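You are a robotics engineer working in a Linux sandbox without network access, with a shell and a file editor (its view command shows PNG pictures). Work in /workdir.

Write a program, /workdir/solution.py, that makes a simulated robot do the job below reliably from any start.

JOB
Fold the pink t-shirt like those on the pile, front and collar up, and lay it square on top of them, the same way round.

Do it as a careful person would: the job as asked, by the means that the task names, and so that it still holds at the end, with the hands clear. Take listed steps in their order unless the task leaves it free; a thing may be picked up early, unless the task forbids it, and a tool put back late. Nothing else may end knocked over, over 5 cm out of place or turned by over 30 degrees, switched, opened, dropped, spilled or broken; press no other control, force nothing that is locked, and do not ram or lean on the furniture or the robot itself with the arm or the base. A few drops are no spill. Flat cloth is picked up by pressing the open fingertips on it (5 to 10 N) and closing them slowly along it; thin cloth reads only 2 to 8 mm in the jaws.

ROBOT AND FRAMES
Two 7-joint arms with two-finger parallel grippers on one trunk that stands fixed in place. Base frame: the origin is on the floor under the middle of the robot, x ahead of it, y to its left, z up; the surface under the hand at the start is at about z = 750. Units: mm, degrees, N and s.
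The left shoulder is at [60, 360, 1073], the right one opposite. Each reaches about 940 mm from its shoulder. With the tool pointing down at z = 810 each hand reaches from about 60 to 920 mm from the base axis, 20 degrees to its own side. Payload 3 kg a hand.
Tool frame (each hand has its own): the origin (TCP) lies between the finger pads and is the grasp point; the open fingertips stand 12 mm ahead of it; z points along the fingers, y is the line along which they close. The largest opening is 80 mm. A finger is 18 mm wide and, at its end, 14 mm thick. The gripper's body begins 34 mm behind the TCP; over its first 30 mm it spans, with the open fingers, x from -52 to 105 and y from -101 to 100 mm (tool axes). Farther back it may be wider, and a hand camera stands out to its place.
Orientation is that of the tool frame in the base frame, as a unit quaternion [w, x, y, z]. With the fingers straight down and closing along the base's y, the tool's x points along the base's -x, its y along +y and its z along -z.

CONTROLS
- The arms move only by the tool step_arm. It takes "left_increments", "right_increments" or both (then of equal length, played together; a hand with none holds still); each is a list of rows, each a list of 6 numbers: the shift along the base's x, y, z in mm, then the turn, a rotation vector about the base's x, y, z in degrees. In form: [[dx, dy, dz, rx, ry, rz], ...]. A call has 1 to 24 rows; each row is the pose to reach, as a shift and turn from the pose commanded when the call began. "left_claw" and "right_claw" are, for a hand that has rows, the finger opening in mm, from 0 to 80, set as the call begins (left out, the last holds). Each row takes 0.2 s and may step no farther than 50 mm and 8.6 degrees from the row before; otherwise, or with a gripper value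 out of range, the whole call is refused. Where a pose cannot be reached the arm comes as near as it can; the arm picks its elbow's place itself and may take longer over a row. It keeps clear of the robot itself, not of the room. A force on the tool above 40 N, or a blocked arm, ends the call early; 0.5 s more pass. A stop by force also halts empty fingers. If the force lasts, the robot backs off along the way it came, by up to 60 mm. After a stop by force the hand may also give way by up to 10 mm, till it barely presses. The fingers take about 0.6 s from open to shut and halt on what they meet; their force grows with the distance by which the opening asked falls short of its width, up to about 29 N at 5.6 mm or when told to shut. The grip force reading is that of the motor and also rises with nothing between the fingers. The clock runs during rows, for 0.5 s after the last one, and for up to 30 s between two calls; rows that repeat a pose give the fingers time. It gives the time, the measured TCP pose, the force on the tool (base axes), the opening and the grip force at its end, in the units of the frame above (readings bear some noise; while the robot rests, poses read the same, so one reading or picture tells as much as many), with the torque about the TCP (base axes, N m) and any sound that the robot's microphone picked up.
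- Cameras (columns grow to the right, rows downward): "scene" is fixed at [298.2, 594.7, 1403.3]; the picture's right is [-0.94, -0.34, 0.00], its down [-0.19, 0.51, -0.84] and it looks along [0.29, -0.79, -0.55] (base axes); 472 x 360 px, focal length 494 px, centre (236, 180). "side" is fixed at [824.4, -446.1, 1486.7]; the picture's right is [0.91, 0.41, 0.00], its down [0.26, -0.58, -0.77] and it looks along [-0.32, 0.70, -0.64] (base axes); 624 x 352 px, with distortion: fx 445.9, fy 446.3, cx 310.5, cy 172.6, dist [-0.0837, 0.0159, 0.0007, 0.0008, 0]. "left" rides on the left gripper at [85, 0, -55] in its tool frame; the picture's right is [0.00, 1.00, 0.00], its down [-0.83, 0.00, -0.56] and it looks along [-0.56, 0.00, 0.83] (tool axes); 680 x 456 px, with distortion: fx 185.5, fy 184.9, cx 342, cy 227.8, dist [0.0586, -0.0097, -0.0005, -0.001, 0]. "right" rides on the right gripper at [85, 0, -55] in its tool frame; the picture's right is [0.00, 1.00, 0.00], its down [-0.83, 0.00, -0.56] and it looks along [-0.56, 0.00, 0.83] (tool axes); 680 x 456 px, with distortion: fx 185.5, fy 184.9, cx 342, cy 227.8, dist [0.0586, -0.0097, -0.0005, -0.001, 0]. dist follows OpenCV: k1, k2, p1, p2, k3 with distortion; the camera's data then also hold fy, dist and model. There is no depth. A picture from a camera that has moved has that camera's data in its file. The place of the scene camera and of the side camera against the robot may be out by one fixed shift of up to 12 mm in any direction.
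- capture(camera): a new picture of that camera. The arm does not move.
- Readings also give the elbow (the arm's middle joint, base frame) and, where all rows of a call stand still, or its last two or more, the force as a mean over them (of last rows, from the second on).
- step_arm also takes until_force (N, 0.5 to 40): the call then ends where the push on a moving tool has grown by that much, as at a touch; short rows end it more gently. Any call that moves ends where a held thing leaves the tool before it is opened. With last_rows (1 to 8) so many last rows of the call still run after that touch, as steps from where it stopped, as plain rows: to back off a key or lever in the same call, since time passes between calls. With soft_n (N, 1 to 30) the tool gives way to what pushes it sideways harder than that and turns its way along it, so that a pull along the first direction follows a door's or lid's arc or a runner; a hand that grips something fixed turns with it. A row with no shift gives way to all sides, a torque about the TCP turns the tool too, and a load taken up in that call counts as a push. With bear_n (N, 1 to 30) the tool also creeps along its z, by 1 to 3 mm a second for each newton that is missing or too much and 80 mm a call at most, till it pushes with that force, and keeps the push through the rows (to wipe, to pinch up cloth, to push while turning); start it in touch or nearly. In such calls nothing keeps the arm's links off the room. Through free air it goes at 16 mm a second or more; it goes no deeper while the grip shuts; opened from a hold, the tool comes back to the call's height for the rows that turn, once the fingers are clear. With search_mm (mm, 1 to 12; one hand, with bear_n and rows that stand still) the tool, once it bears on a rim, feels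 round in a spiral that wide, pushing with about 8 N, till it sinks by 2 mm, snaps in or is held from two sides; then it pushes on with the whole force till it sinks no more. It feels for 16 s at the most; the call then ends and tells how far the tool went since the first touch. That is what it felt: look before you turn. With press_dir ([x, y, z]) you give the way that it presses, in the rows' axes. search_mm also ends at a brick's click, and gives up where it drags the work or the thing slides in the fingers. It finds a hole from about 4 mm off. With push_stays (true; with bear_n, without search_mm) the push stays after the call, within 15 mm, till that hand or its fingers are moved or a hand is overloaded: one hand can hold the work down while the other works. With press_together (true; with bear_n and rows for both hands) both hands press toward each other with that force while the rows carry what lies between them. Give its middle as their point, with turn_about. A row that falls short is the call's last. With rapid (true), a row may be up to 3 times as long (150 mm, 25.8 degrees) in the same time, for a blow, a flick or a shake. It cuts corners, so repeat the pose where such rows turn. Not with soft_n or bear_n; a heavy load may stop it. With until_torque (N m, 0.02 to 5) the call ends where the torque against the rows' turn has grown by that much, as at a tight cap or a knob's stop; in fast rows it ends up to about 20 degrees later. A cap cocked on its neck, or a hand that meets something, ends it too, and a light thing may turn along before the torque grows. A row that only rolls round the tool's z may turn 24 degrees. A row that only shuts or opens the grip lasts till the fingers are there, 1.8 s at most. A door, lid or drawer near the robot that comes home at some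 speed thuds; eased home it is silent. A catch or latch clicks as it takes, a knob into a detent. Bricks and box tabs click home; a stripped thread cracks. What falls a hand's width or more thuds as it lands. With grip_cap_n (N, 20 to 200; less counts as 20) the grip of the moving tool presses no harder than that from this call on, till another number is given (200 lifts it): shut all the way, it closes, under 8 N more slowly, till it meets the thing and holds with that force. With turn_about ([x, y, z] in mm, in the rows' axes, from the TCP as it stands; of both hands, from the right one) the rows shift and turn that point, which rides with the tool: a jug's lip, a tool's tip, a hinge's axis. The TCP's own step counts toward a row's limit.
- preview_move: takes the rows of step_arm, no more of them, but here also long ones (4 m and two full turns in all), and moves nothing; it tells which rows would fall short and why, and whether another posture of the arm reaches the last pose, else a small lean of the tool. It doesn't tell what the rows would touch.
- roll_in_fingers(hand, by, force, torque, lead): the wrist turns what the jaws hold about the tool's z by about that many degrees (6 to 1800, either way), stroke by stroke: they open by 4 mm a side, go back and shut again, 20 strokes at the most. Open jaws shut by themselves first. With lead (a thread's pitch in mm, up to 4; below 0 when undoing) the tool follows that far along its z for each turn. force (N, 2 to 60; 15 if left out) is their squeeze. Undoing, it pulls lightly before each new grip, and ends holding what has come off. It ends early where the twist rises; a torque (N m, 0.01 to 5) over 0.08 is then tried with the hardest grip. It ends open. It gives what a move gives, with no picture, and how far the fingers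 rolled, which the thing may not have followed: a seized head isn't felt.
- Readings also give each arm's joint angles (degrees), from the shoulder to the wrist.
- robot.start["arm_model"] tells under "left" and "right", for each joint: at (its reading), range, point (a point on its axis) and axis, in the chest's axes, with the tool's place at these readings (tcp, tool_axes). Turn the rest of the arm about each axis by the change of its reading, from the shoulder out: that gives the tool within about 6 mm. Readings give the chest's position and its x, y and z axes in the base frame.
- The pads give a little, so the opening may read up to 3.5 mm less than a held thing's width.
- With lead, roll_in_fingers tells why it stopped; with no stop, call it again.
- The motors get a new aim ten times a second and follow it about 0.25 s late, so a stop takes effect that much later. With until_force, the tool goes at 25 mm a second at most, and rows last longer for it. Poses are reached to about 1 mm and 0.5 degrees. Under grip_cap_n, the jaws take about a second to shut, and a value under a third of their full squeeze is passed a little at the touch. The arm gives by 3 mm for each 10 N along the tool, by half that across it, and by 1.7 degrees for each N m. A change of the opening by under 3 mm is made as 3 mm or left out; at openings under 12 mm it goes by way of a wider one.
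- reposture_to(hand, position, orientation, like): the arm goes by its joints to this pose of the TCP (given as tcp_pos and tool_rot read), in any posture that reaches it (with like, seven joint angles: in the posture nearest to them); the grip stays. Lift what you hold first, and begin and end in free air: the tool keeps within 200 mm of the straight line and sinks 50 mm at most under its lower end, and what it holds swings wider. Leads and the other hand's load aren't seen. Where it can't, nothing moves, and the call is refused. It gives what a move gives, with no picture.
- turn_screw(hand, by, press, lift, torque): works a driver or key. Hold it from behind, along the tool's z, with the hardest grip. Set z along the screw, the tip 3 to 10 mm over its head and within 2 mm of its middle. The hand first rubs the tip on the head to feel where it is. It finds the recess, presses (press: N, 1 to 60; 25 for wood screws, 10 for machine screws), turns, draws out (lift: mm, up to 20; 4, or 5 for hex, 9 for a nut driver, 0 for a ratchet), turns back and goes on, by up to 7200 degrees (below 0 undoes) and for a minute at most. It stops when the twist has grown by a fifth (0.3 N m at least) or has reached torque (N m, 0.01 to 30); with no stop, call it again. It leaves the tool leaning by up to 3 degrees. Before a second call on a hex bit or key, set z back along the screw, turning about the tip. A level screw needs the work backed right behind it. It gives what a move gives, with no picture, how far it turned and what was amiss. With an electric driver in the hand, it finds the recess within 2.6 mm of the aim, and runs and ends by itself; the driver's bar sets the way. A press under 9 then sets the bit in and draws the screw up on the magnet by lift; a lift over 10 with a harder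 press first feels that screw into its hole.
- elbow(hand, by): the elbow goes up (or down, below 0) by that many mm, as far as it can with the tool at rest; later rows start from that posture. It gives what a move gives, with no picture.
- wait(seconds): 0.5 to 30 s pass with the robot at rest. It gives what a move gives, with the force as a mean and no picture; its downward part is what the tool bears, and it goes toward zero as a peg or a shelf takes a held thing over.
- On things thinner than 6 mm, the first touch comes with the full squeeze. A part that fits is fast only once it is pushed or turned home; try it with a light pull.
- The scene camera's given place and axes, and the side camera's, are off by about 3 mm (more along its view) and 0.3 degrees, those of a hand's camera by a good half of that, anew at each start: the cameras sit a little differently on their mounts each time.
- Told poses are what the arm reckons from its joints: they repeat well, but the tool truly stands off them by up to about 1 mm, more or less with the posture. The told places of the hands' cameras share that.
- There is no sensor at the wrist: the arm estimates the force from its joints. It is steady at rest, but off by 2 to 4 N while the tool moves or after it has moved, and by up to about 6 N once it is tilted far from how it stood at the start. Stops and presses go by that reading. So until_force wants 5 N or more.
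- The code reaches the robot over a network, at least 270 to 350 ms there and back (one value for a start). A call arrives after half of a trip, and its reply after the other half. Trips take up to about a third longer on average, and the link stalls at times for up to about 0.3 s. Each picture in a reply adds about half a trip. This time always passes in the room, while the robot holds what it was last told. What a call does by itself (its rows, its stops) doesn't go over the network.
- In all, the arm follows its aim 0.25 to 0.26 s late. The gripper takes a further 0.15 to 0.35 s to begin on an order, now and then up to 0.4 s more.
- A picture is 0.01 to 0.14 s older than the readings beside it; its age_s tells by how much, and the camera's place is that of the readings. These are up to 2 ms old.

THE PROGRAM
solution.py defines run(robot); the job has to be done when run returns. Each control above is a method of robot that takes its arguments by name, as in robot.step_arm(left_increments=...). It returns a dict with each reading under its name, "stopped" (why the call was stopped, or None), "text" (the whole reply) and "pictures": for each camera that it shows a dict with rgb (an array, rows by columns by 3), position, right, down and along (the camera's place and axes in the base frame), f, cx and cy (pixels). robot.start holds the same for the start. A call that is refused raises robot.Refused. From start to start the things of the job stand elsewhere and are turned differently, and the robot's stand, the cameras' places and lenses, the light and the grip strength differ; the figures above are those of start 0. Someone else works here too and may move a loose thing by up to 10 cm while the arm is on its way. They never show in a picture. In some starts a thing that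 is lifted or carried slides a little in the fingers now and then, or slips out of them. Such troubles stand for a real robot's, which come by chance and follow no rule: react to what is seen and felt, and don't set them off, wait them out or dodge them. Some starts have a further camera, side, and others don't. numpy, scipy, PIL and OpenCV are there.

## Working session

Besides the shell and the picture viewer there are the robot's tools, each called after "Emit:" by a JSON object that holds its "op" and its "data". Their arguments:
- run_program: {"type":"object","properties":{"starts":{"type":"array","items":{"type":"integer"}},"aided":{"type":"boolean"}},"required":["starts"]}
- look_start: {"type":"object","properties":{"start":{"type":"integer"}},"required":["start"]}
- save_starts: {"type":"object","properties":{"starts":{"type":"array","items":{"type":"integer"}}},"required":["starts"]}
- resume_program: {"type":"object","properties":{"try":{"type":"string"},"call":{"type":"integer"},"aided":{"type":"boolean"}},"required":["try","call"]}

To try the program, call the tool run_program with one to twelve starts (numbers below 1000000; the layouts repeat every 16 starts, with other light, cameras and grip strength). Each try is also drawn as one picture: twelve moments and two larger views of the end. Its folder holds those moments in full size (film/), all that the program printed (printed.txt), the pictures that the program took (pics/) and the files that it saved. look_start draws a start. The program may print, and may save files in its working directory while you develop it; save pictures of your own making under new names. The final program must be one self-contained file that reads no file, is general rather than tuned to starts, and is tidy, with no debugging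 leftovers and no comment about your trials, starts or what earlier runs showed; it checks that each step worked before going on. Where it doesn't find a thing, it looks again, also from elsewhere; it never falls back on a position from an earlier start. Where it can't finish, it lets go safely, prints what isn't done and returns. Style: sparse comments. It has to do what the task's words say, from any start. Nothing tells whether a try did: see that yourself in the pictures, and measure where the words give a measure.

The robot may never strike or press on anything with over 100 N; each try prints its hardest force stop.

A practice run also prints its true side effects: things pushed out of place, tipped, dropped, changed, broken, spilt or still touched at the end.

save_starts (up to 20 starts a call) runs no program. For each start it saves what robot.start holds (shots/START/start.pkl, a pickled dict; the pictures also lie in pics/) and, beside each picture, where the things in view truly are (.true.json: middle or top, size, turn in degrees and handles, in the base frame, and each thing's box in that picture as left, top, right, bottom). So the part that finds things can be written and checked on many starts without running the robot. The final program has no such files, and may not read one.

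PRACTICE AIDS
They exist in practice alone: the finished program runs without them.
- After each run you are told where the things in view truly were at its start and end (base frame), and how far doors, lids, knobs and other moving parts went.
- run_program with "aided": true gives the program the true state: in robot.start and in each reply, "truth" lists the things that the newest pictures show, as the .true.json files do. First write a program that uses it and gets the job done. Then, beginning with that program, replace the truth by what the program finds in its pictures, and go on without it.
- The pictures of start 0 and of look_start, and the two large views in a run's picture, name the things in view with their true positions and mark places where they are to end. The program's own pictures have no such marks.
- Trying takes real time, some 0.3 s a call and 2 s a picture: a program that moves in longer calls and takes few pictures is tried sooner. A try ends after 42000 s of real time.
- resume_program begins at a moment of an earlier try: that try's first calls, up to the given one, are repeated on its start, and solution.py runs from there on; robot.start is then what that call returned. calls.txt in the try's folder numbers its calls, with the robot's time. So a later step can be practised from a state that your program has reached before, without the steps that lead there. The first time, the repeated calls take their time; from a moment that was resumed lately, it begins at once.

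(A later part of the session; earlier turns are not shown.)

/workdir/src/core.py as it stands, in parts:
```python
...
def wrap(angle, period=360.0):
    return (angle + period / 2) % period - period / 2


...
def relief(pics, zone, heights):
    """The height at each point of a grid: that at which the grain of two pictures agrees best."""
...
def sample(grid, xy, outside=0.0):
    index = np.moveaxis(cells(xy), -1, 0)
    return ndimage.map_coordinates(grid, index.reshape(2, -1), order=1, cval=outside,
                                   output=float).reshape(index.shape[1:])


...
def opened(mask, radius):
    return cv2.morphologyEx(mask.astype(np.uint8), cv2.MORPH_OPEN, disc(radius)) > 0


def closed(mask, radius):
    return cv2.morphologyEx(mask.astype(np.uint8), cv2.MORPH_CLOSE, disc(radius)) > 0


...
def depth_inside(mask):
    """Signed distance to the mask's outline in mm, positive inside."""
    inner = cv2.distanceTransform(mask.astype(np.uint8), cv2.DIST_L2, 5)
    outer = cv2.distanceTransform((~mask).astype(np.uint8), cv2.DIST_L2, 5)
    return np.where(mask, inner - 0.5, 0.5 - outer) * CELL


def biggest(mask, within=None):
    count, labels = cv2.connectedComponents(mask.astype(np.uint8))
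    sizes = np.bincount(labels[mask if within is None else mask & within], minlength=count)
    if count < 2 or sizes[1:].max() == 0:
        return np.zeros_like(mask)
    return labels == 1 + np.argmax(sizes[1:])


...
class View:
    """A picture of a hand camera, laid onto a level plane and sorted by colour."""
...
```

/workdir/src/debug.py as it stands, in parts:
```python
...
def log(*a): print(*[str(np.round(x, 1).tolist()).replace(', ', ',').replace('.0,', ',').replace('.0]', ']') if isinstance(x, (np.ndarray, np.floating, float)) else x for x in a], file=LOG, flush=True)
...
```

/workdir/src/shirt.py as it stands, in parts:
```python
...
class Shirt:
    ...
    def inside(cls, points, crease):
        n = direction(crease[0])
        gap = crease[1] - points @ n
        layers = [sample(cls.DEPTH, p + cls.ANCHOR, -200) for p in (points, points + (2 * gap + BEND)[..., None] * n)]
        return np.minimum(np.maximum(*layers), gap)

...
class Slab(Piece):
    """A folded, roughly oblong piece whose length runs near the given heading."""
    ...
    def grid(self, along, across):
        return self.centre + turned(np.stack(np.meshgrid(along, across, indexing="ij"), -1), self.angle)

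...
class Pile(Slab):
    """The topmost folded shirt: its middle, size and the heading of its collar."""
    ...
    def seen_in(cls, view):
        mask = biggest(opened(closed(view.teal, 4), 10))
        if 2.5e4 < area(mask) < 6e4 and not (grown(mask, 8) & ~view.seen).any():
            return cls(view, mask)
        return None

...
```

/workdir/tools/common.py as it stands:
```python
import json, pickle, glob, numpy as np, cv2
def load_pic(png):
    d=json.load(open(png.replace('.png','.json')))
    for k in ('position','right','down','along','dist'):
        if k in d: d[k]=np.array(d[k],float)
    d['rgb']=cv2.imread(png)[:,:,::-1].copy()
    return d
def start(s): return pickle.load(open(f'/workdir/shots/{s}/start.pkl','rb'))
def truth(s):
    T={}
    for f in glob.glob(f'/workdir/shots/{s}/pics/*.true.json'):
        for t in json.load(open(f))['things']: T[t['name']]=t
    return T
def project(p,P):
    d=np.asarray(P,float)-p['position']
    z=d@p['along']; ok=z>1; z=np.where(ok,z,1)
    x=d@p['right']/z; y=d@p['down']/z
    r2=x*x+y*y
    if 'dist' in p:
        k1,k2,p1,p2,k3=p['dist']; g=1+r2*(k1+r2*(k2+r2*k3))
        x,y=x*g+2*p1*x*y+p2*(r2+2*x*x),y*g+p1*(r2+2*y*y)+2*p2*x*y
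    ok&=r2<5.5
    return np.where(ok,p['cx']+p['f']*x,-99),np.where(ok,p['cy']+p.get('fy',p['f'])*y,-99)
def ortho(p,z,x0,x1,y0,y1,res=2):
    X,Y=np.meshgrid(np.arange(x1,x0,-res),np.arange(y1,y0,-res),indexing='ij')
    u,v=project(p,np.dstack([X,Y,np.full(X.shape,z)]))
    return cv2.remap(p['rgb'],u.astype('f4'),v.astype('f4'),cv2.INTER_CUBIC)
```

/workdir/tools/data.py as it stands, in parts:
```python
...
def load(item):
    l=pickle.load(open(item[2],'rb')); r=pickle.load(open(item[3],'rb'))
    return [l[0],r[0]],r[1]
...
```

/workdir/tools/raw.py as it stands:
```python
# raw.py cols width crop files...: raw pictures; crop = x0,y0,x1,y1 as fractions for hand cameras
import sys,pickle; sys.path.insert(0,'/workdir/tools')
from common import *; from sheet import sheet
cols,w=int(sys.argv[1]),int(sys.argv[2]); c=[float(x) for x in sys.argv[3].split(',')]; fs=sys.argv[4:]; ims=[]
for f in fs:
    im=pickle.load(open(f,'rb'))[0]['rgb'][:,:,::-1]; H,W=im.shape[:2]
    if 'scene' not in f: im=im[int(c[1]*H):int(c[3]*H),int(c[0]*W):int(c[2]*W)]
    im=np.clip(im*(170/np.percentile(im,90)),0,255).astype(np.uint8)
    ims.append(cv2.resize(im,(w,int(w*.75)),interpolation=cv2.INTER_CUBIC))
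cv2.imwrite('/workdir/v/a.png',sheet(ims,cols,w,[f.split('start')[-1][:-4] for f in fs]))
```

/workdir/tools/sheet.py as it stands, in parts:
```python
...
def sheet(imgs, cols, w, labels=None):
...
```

View /workdir/v/a.png

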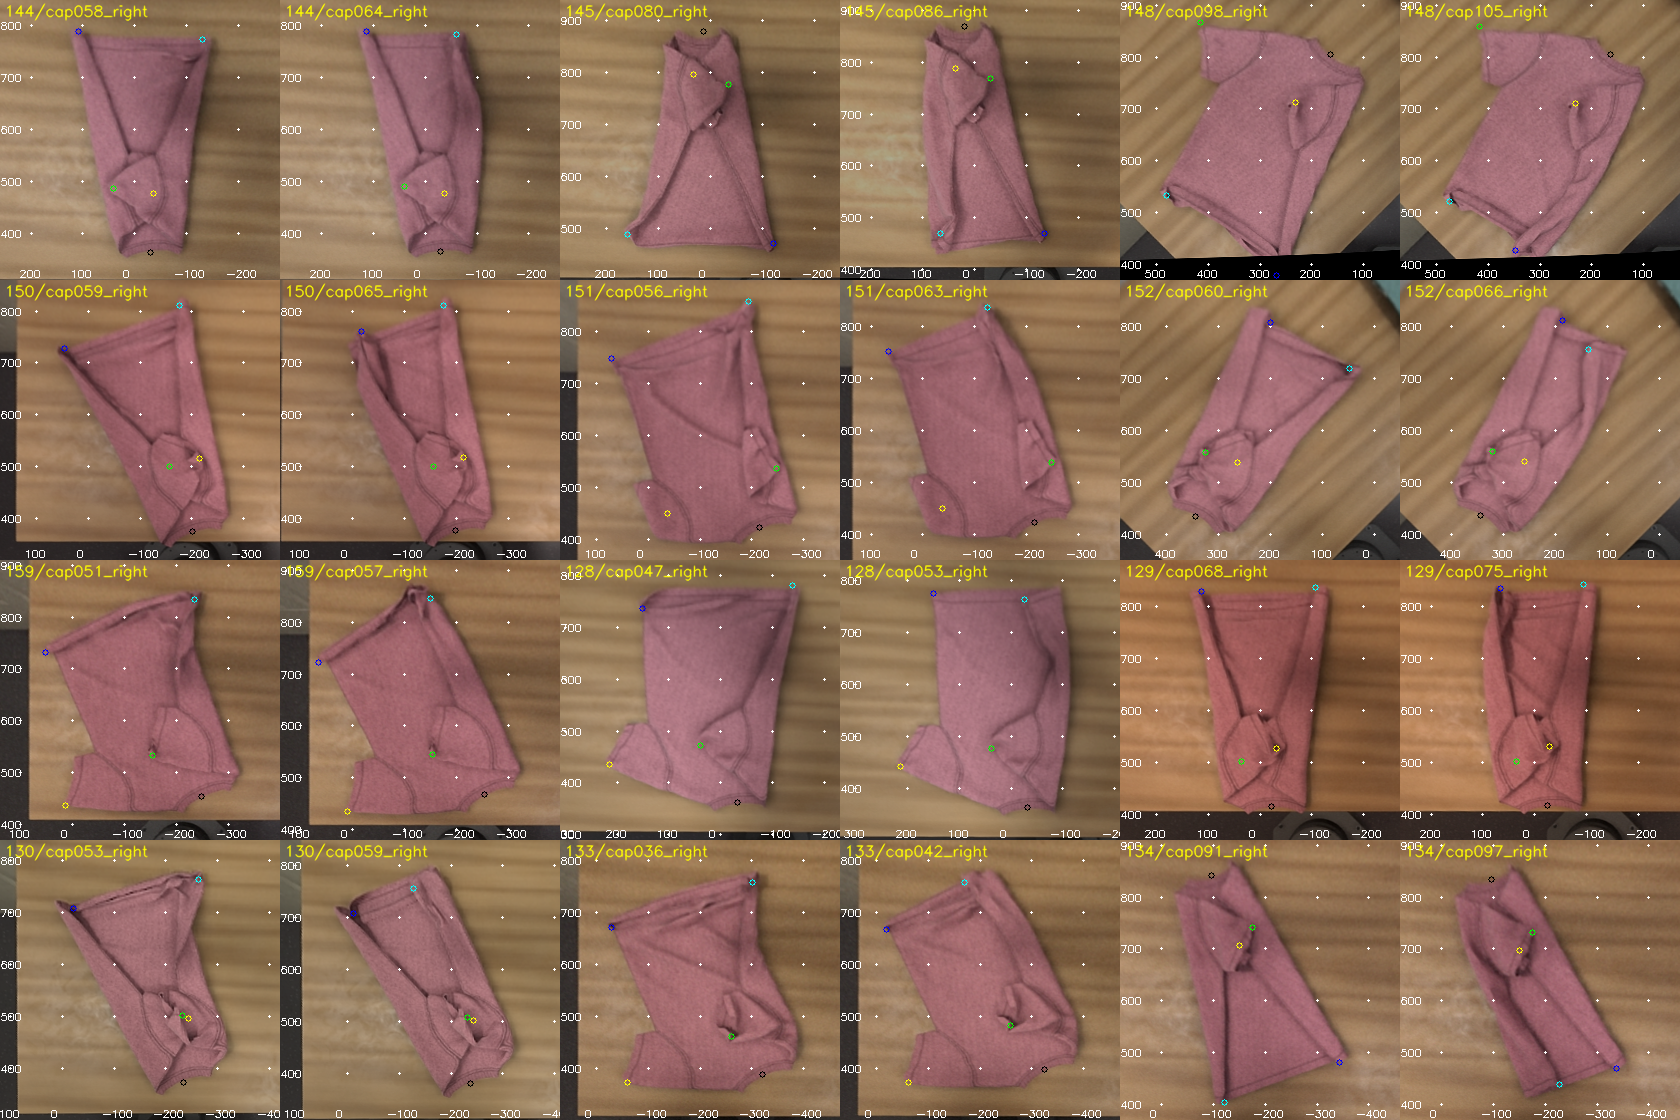

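View /workdir/runs/020_start157/film.png

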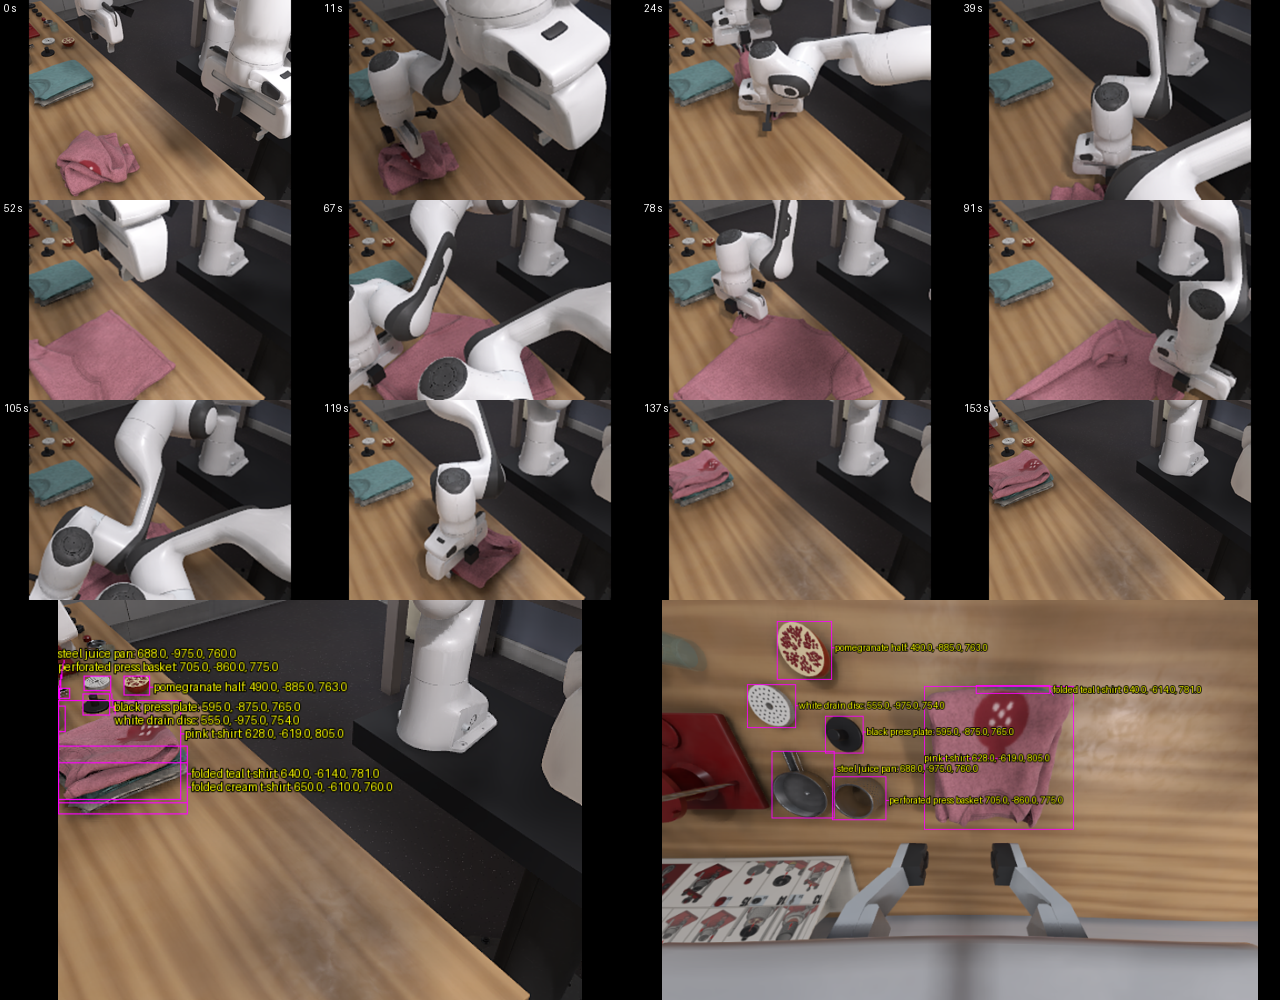

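```bash
cd /workdir && cat > tools/crest.py <<'EOF'
import sys,pickle,re,glob,numpy as np,cv2
sys.path.insert(0,'/workdir/tools'); from sheet import sheet
exec(''.join(open('/workdir/src/%s.py'%n).read() for n in('core','shirt')))
def trips(run):
    for d in sorted(glob.glob('/workdir/runs/%s_*'%run)):
        L=open(d+'/log.txt').read().split('\n')
        for i,l in enumerate(L):
            m=re.match(r'  PILE \[(\S+),(\S+)\] angle (\S+)',l)
            if m: P=[float(x) for x in m.groups()]
            m=re.match(r'#(\d+) view_from_above<flaws',l)
            if m:
                n=int(m[1]); fs=[glob.glob(d+'/cap%03d_*'%k) for k in (n+1,n+3,n+5)]
                if all(fs): yield d[-3:]+':%d'%(n+1),P,[pickle.load(open(f[0],'rb')) for f in fs]
if __name__=='__main__':
    ims=[];names=[]
    for name,P,caps in trips(sys.argv[1]):
        v=View(caps[0][0],54); s=Slab(biggest(closed(opened(v.pink,3),4)),P[2])
        zone=s.grid(np.arange(125,-125,-1.5),np.arange(115,-115,-1.5))
        H=relief([c[0] for c in caps[1:]],zone,np.arange(20.,140,3)); inside=sample(depth_inside(s.mask),zone)>4
        print(name,'true',caps[0][1]['top_z']-750,np.percentile(H[sample(depth_inside(s.mask),zone)>12],[50,80,90,97]))
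        ims.append(cv2.applyColorMap(np.clip((H-40)*3.5,0,255).astype(np.uint8),cv2.COLORMAP_JET)*inside[...,None].astype(np.uint8)); names.append(name)
    cv2.imwrite('/workdir/v/b.png',sheet(ims,8,190,names))
EOF
python tools/crest.py 020
```

```text
144:80 true 106.0 [ 71.  80.  95. 107.]
144:87 true 84.0 [ 68.  74.  77. 128.]
145:102 true 108.0 [ 74.  86. 101. 131.]
145:109 true 91.0 [ 68.  71.  74. 128.]
146:70 true 99.0 [71. 77. 86. 98.]
146:77 true 95.0 [ 74.  80.  86. 104.]
149:109 true 108.0 [ 71.  89.  98. 131.]
149:116 true 97.0 [ 68.  71.  77. 137.]
150:81 true 89.0 [ 74.  80.  83. 134.]
150:88 true 99.0 [71. 77. 83. 89.]
151:85 true 85.0 [71. 77. 80. 83.]
151:92 true 76.0 [68. 74. 74. 77.]
152:88 true 105.0 [ 74.  77.  83. 122.]
152:95 true 93.0 [ 71.  77.  80. 122.]
156:95 true 90.0 [ 68.  77.  83. 113.]
156:102 true 88.0 [68. 74. 80. 86.]
157:55 true 86.0 [68. 74. 77. 83.]
157:62 true 85.0 [68. 71. 74. 83.]
159:79 true 101.0 [71. 77. 80. 95.]
159:86 true 96.0 [ 71.  77.  80. 125.]
```

View /workdir/v/b.png

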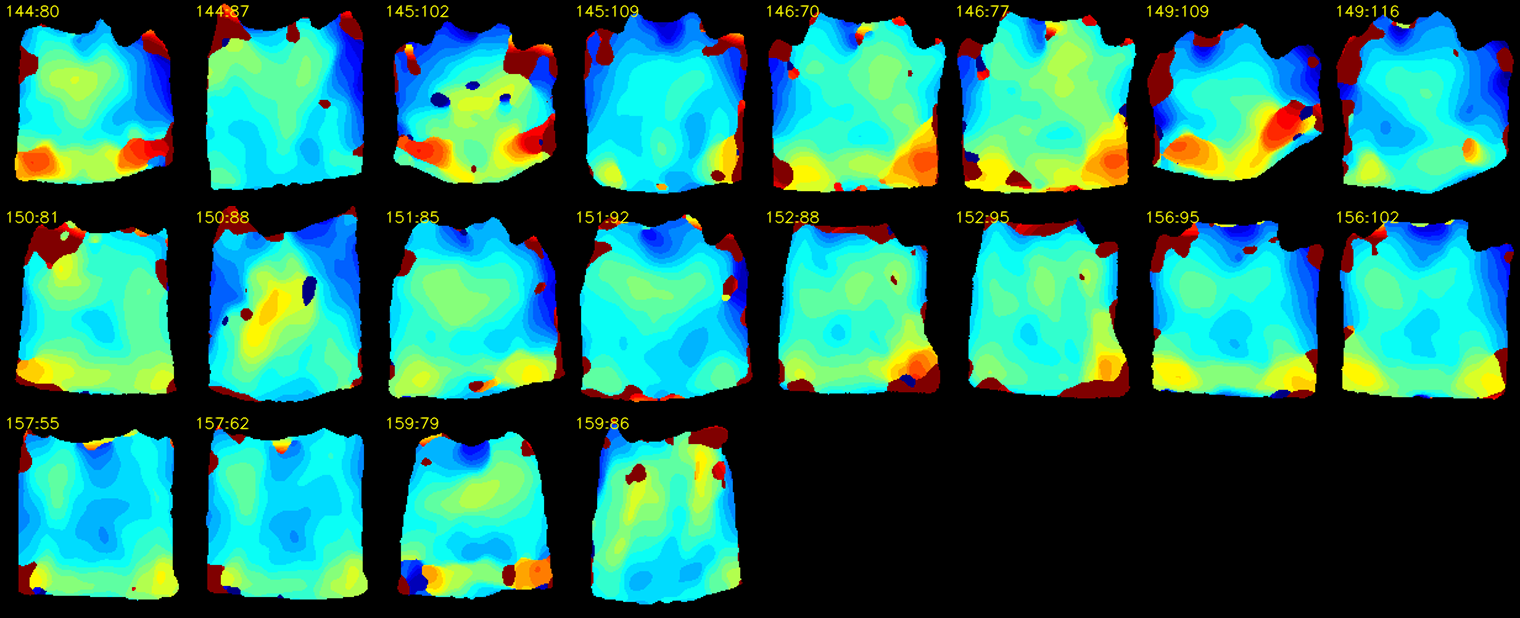

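```bash
cd /workdir && grep -n "PILE\|draw_pile\|stack\|push_pile" runs/020_start152/log.txt | cut -c1-200; python tools/raw.py 3 560 0,0,1,0.85 runs/020_start152/cap083_right.pkl runs/020_start152/cap104_left.pkl runs/020_start152/cap074_right.pkl; tail -22 runs/020_start152/calls.txt | cut -c1-250
```

```text
6:  PILE [885.1,-126] angle 47.3 LxW 209.9 175.0
92:  PILE [878.7,-101.9] angle 35.3 LxW 210.3 175.3
94:#76 pinch<stack t=188.5 +3.0 1r 220s l [588,250,773] f[0,0,8] g10.5 j3=5 
95:#77 stack<stack t=191.3 +2.8 10r 212s l [557,458,1008] f[1,0,0] g10.3 j3=0 
96:#78 draw_pile<stack t=195.8 +4.5 15r 272s r [819,-141,816] f[-3,0,0] g80.0 j3=-6 
97:#79 draw_pile<stack t=197.4 +1.6 5r 109s r [820,-141,806] f[-1,1,-1] g80.0 j3=-6 stopped in row 4 (right hand): the force on the tool changed by as much as was asked; the commanded pose now l
98:#80 draw_pile<stack t=202.8 +5.4 23r 379s r [656,92,800] f[3,-5,9] g80.0 j3=-34 
99:#81 draw_pile<stack t=204.0 +1.2 2r 80s r [655,93,886] f[-1,1,-2] g80.0 j3=-34 
102:  PILE [716.7,130.4] angle 35.3 LxW 210.6 176.9
103:#84 stack<stack t=212.3 +5.1 18r 286s l [875,247,1008] f[1,0,-1] g10.1 j3=2 | r [678,-248,1157] f[-1,0,0] g80.0 j3=-52 
104:#85 stack<stack t=215.3 +3.0 11r 162s l [686,111,825] f[4,2,5] g10.3 j3=4 
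105:#86 stack<stack t=222.0 +6.7 3r 228s l [684,110,892] f[1,1,0] g50.2 j3=5 
129:#100 push_pile<return_pile t=243.5 +5.5 17r 13s l [626,254,828] f[1,1,0] g80.0 j3=35 | r [789,-473,1157] f[-1,-1,-1] g80.0 j3=-50 
130:#101 push_pile<return_pile t=249.2 +5.7 24r 169s l [792,22,784] f[-2,4,10] g79.8 j3=29 
131:#102 push_pile<return_pile t=252.0 +2.8 10r 81s l [781,36,928] f[1,-1,0] g80.0 j3=42 
83 207.4 s capture
84 212.3 s step_arm
85 215.3 s step_arm
86 222.0 s step_arm
87 223.7 s step_arm
88 224.0 s capture
89 226.2 s step_arm
90 226.5 s capture
91 227.7 s step_arm
92 228.0 s capture
93 232.2 s step_arm
94 234.0 s step_arm
95 234.3 s capture
96 236.5 s step_arm
97 236.8 s capture
98 238.0 s step_arm
99 238.3 s capture
100 243.5 s step_arm
101 249.2 s step_arm
102 252.0 s step_arm
103 255.2 s step_arm
104 255.5 s capture
```

View /workdir/v/a.png

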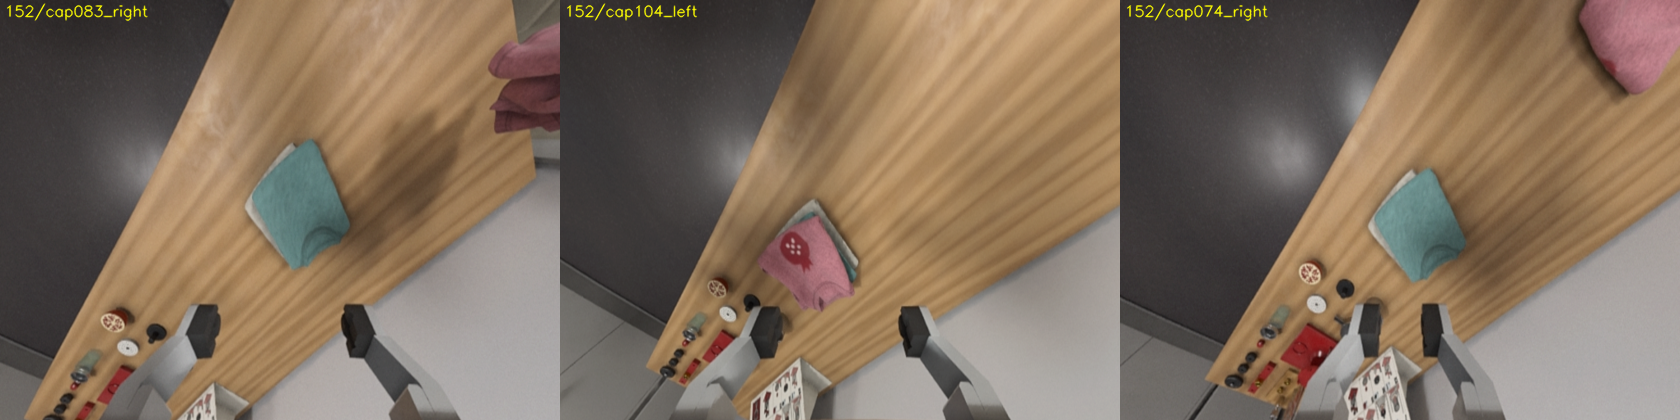

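```bash
cd /workdir && cat > tools/piletrack.py <<'EOF'
import sys,glob,pickle,re
exec(''.join(open('/workdir/src/%s.py'%n).read() for n in('core','shirt')))
for s in sys.argv[2:]:
    out=[]
    for f in sorted(glob.glob('/workdir/runs/%s_start%s/cap*right.pkl'%(sys.argv[1],s))):
        try: p=Pile.seen_in(View(pickle.load(open(f,'rb'))[0],32))
        except Exception: p=None
        if p: out.append('%s:%d,%d,%d'%(f[-13:-10],*p.centre,wrap(p.angle,180)))
    print(s,*out)
EOF
python tools/piletrack.py 020 152 148; grep -h "PILE" runs/020_start1{44,45,46,49,50,51,56,57,59}/log.txt | paste - - | cut -c1-120; sed -n 1,48p runs/020_start152/log.txt | grep -v "cap right" | cut -c1-170
```

```text
152 003:885,-127,47 005:885,-125,47 022:859,-88,57 031:866,-91,54 040:866,-92,54 048:875,-106,34 054:877,-104,34 060:877,-104,34 066:878,-104,35 074:878,-101,35 083:716,130,35
148 003:955,-58,47 005:954,-58,47 024:937,-49,68 032:945,-50,61 050:938,-48,68 069:939,-48,65 077:937,-48,67 084:953,-61,46 092:955,-58,47 098:955,-58,47 105:955,-59,47 112:956,-58,47 120:955,-58,47
  PILE [540.7,-415] angle 1.7 LxW 211.6 175.3	  PILE [540.9,-415.2] angle 2.0 LxW 210.2 176.1
  PILE [636.1,-413.8] angle 2.0 LxW 210.8 174.1	  PILE [636,-414.2] angle 1.9 LxW 210.6 174.1
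  PILE [540.3,-665.6] angle 1.9 LxW 212.3 176.1	  PILE [539.4,-666] angle 1.8 LxW 212.7 177.3
  PILE [540.7,-712.7] angle 1.7 LxW 211.5 173.3	  PILE [540.9,-712.5] angle 1.8 LxW 211.0 174.1
  PILE [589.2,-613.6] angle 2.1 LxW 212.4 174.1	  PILE [590,-613.9] angle 1.9 LxW 211.8 174.1
  PILE [539.3,-617.3] angle 2.1 LxW 212.8 175.3	  PILE [539.5,-617.4] angle 2.0 LxW 212.9 176.0
  PILE [540.9,-415.9] angle 1.8 LxW 212.7 176.1	  PILE [540.7,-415.6] angle 1.6 LxW 212.3 176.0
  PILE [640.5,-614.7] angle 362.5 LxW 211.8 177.3	  PILE [640.4,-615] angle 2.1 LxW 211.5 176.1
  PILE [640.7,-665.7] angle 362.2 LxW 211.5 176.1	  PILE [640.7,-666.1] angle 2.0 LxW 211.5 174.1
VARIANT (0, 36, 80) 32 10
#1 look<survey t=2.7 +2.7 3r 6s l [657,425,1162] f[-1,-2,0] g80.0 j3=-5 | r [655,63,1162] f[-1,0,-1] g80.0 j3=7 
#4 view_from_above<find_pile t=5.5 +2.8 3r 4s r [781,-192,1092] f[0,0,-2] g80.0 j3=1 
  PILE [885.1,-126] angle 47.3 LxW 209.9 175.0
  SHIRT err 55.8 [676.3,303.2] 253.5 scale [86,86] crease [0,400] area 31.3
  TRUNK err 12.7 [635,235.5] 542.1 scale [49,47.9]
#6 press<pinch t=8.6 +3.1 7r 51s l [606,300,777] f[0,1,4] g42.0 j3=0 | r [568,-80,1162] f[0,0,-2] g80.0 j3=6 
#7 pinch<pick_up t=11.0 +2.4 1r 169s l [606,300,777] f[1,-1,4] g6.1 j3=0 
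  place 35.0 [660,-80] 105.0
#8 take_lowest_point<open_out t=17.8 +6.8 24r 301s l [506,498,893] f[1,0,-2] g5.5 j3=-7 | r [649,83,1054] f[-1,0,-2] g60.1 j3=6 
#10 press<pinch t=21.8 +4.0 9r 233s r [520,306,765] f[-2,-2,4] g42.0 j3=17 
#11 pinch<take_lowest_point t=27.6 +5.8 1r 420s r [520,307,765] f[0,0,5] g4.8 j3=17 
  place 65.4 [490,290] -60.0
#12 take_lowest_point<open_out t=34.7 +7.1 24r 293s l [582,204,1064] f[1,-1,0] g59.6 j3=17 | r [771,-195,926] f[-2,-1,-1] g4.4 j3=16 
#13 take_lowest_point<open_out t=36.5 +1.8 1r 71s l [607,145,1052] f[1,-1,0] g59.6 j3=19 | r [789,-227,893] f[1,-1,-1] g4.4 j3=15 
#15 press<pinch t=39.4 +2.9 8r 99s l [540,110,765] f[0,-1,6] g41.6 j3=18 
#16 pinch<take_lowest_point t=41.8 +2.4 1r 100s l [539,109,765] f[0,-1,4] g3.4 j3=18 
  place 55.9 [720,190] -30
#17 stretch_and_lay<open_out t=45.3 +3.5 9r 156s l [522,546,1152] f[0,-1,-1] g3.4 j3=5 | r [314,182,1152] f[-2,0,-1] g4.4 j3=34 
#18 stretch_and_lay<open_out t=48.2 +2.9 12r 119s l [544,584,1152] f[-1,-1,0] g3.4 j3=4 | r [291,145,1152] f[0,1,-1] g4.4 j3=33 stopped in row 9 (right hand): the force o
#19 stretch_and_lay<open_out t=51.8 +3.6 10r 228s l [840,396,778] f[0,-1,0] g3.4 j3=8 | r [599,-17,778] f[0,-2,0] g4.4 j3=14 
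#20 look<let_go t=54.9 +3.1 9r 122s l [608,445,1161] f[-1,0,1] g45.6 j3=-6 | r [605,85,1162] f[-1,-2,-1] g46.2 j3=14 
  SHIRT err 7.4 [726.1,160.4] 278.5 scale [101.4,89.6] crease [49.1,1] area 71.8
  TRUNK err 22.0 [655.3,200.8] 420.9 scale [107.8,51.6]
#23 press<pinch t=58.7 +3.8 7r 50s l [844,388,763] f[1,-1,1] g41.6 j3=-6 | r [551,16,764] f[-1,0,6] g42.2 j3=11 
#24 press<pinch t=59.7 +1.0 1r 56s l [844,388,763] f[0,-1,5] g41.8 j3=-6 | r [551,16,764] f[-1,0,5] g42.2 j3=11 
#25 pinch<lay_by_corners t=65.5 +5.8 1r 361s l [844,388,763] f[0,-1,6] g3.8 j3=-6 | r [552,16,764] f[0,-1,4] g5.7 j3=11 
  place 55.9 [720,190] -30
#26 stretch_and_lay<lay_by_corners t=69.0 +3.5 9r 226s l [524,547,1152] f[0,-1,0] g3.8 j3=0 | r [312,184,1152] f[-1,1,-1] g5.5 j3=30 
#27 stretch_and_lay<lay_by_corners t=71.2 +2.2 12r 113s l [537,570,1152] f[-1,-2,-2] g3.8 j3=-1 | r [299,161,1152] f[0,2,-2] g5.5 j3=30 stopped in row 6 (right hand): the
#28 stretch_and_lay<lay_by_corners t=74.8 +3.6 10r 230s l [830,384,779] f[1,0,0] g3.8 j3=5 | r [607,-2,778] f[0,-1,-1] g5.5 j3=12 
#29 look<let_go t=78.8 +4.0 9r 119s l [607,444,1162] f[-1,-1,0] g45.8 j3=-10 | r [606,84,1163] f[0,-1,0] g45.6 j3=12 
  laid diagonal
  SHIRT err 5.3 [738.9,210.9] 190.2 scale [100.9,95.5] crease [143.6,20.9] area 80.6
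  TRUNK err 20.9 [655.9,234.7] 334.7 scale [58.5,101.2]
#32 press<pinch t=83.2 +4.4 8r 82s l [620,407,765] f[2,-2,5] g41.6 j3=-2 | r [624,8,763] f[-2,-1,1] g41.6 j3=13 
#33 press<pinch t=84.3 +1.1 1r 54s l [620,407,765] f[1,-2,5] g41.6 j3=-2 | r [624,8,762] f[-2,-2,3] g41.4 j3=13 
#34 pinch<lay_by_corners t=87.4 +3.1 1r 213s l [620,407,765] f[1,0,4] g4.6 j3=-2 | r [624,8,762] f[0,-2,5] g4.8 j3=13 
  place 55.9 [720,190] -30
#35 stretch_and_lay<lay_by_corners t=89.8 +2.4 7r 161s l [510,528,1152] f[1,-1,0] g4.6 j3=-8 | r [320,200,1153] f[-1,0,0] g4.8 j3=28 
#36 stretch_and_lay<lay_by_corners t=91.5 +1.7 16r 101s l [517,540,1152] f[1,0,0] g4.6 j3=-9 | r [315,190,1153] f[-1,0,0] g4.8 j3=28 stopped in row 4 (right hand): the fo
#37 stretch_and_lay<lay_by_corners t=95.1 +3.6 10r 203s l [813,355,779] f[1,0,-1] g4.6 j3=0 | r [626,27,778] f[-1,-1,-1] g4.8 j3=12 
#38 look<let_go t=98.9 +3.8 9r 114s l [608,445,1161] f[0,0,1] g45.8 j3=-19 | r [606,85,1162] f[-1,0,0] g46.0 j3=11 
```

```bash
cd /workdir && ls && wc -l src/*.py && cat build.sh
```

```text
build.sh
pics
runs
shots
solution.py
src
start0
tools
v
    55 src/base0.py
   424 src/core.py
   398 src/core_017.py
   338 src/core_v1.py
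    72 src/debug.py
    54 src/e1.py
   106 src/e2.py
    42 src/e3.py
    77 src/ghost.py
   626 src/job.py
   426 src/job_013.py
   483 src/job_015.py
   494 src/job_016.py
   542 src/job_017.py
   626 src/job_020.py
   470 src/last_e2_solution.py
    23 src/probe.py
    31 src/probe2.py
    15 src/real1.py
   249 src/shirt.py
   152 src/shirt_013.py
   208 src/shirt_015.py
   222 src/shirt_016.py
   241 src/shirt_017.py
   249 src/shirt_020.py
     8 src/var1.py
  6631 total
#!/bin/sh
# build.sh [extra files]
cd /workdir; f=""; for x in "$@"; do f="$f src/$x.py"; done
cat src/core.py src/shirt.py src/job.py $f > solution.py
```

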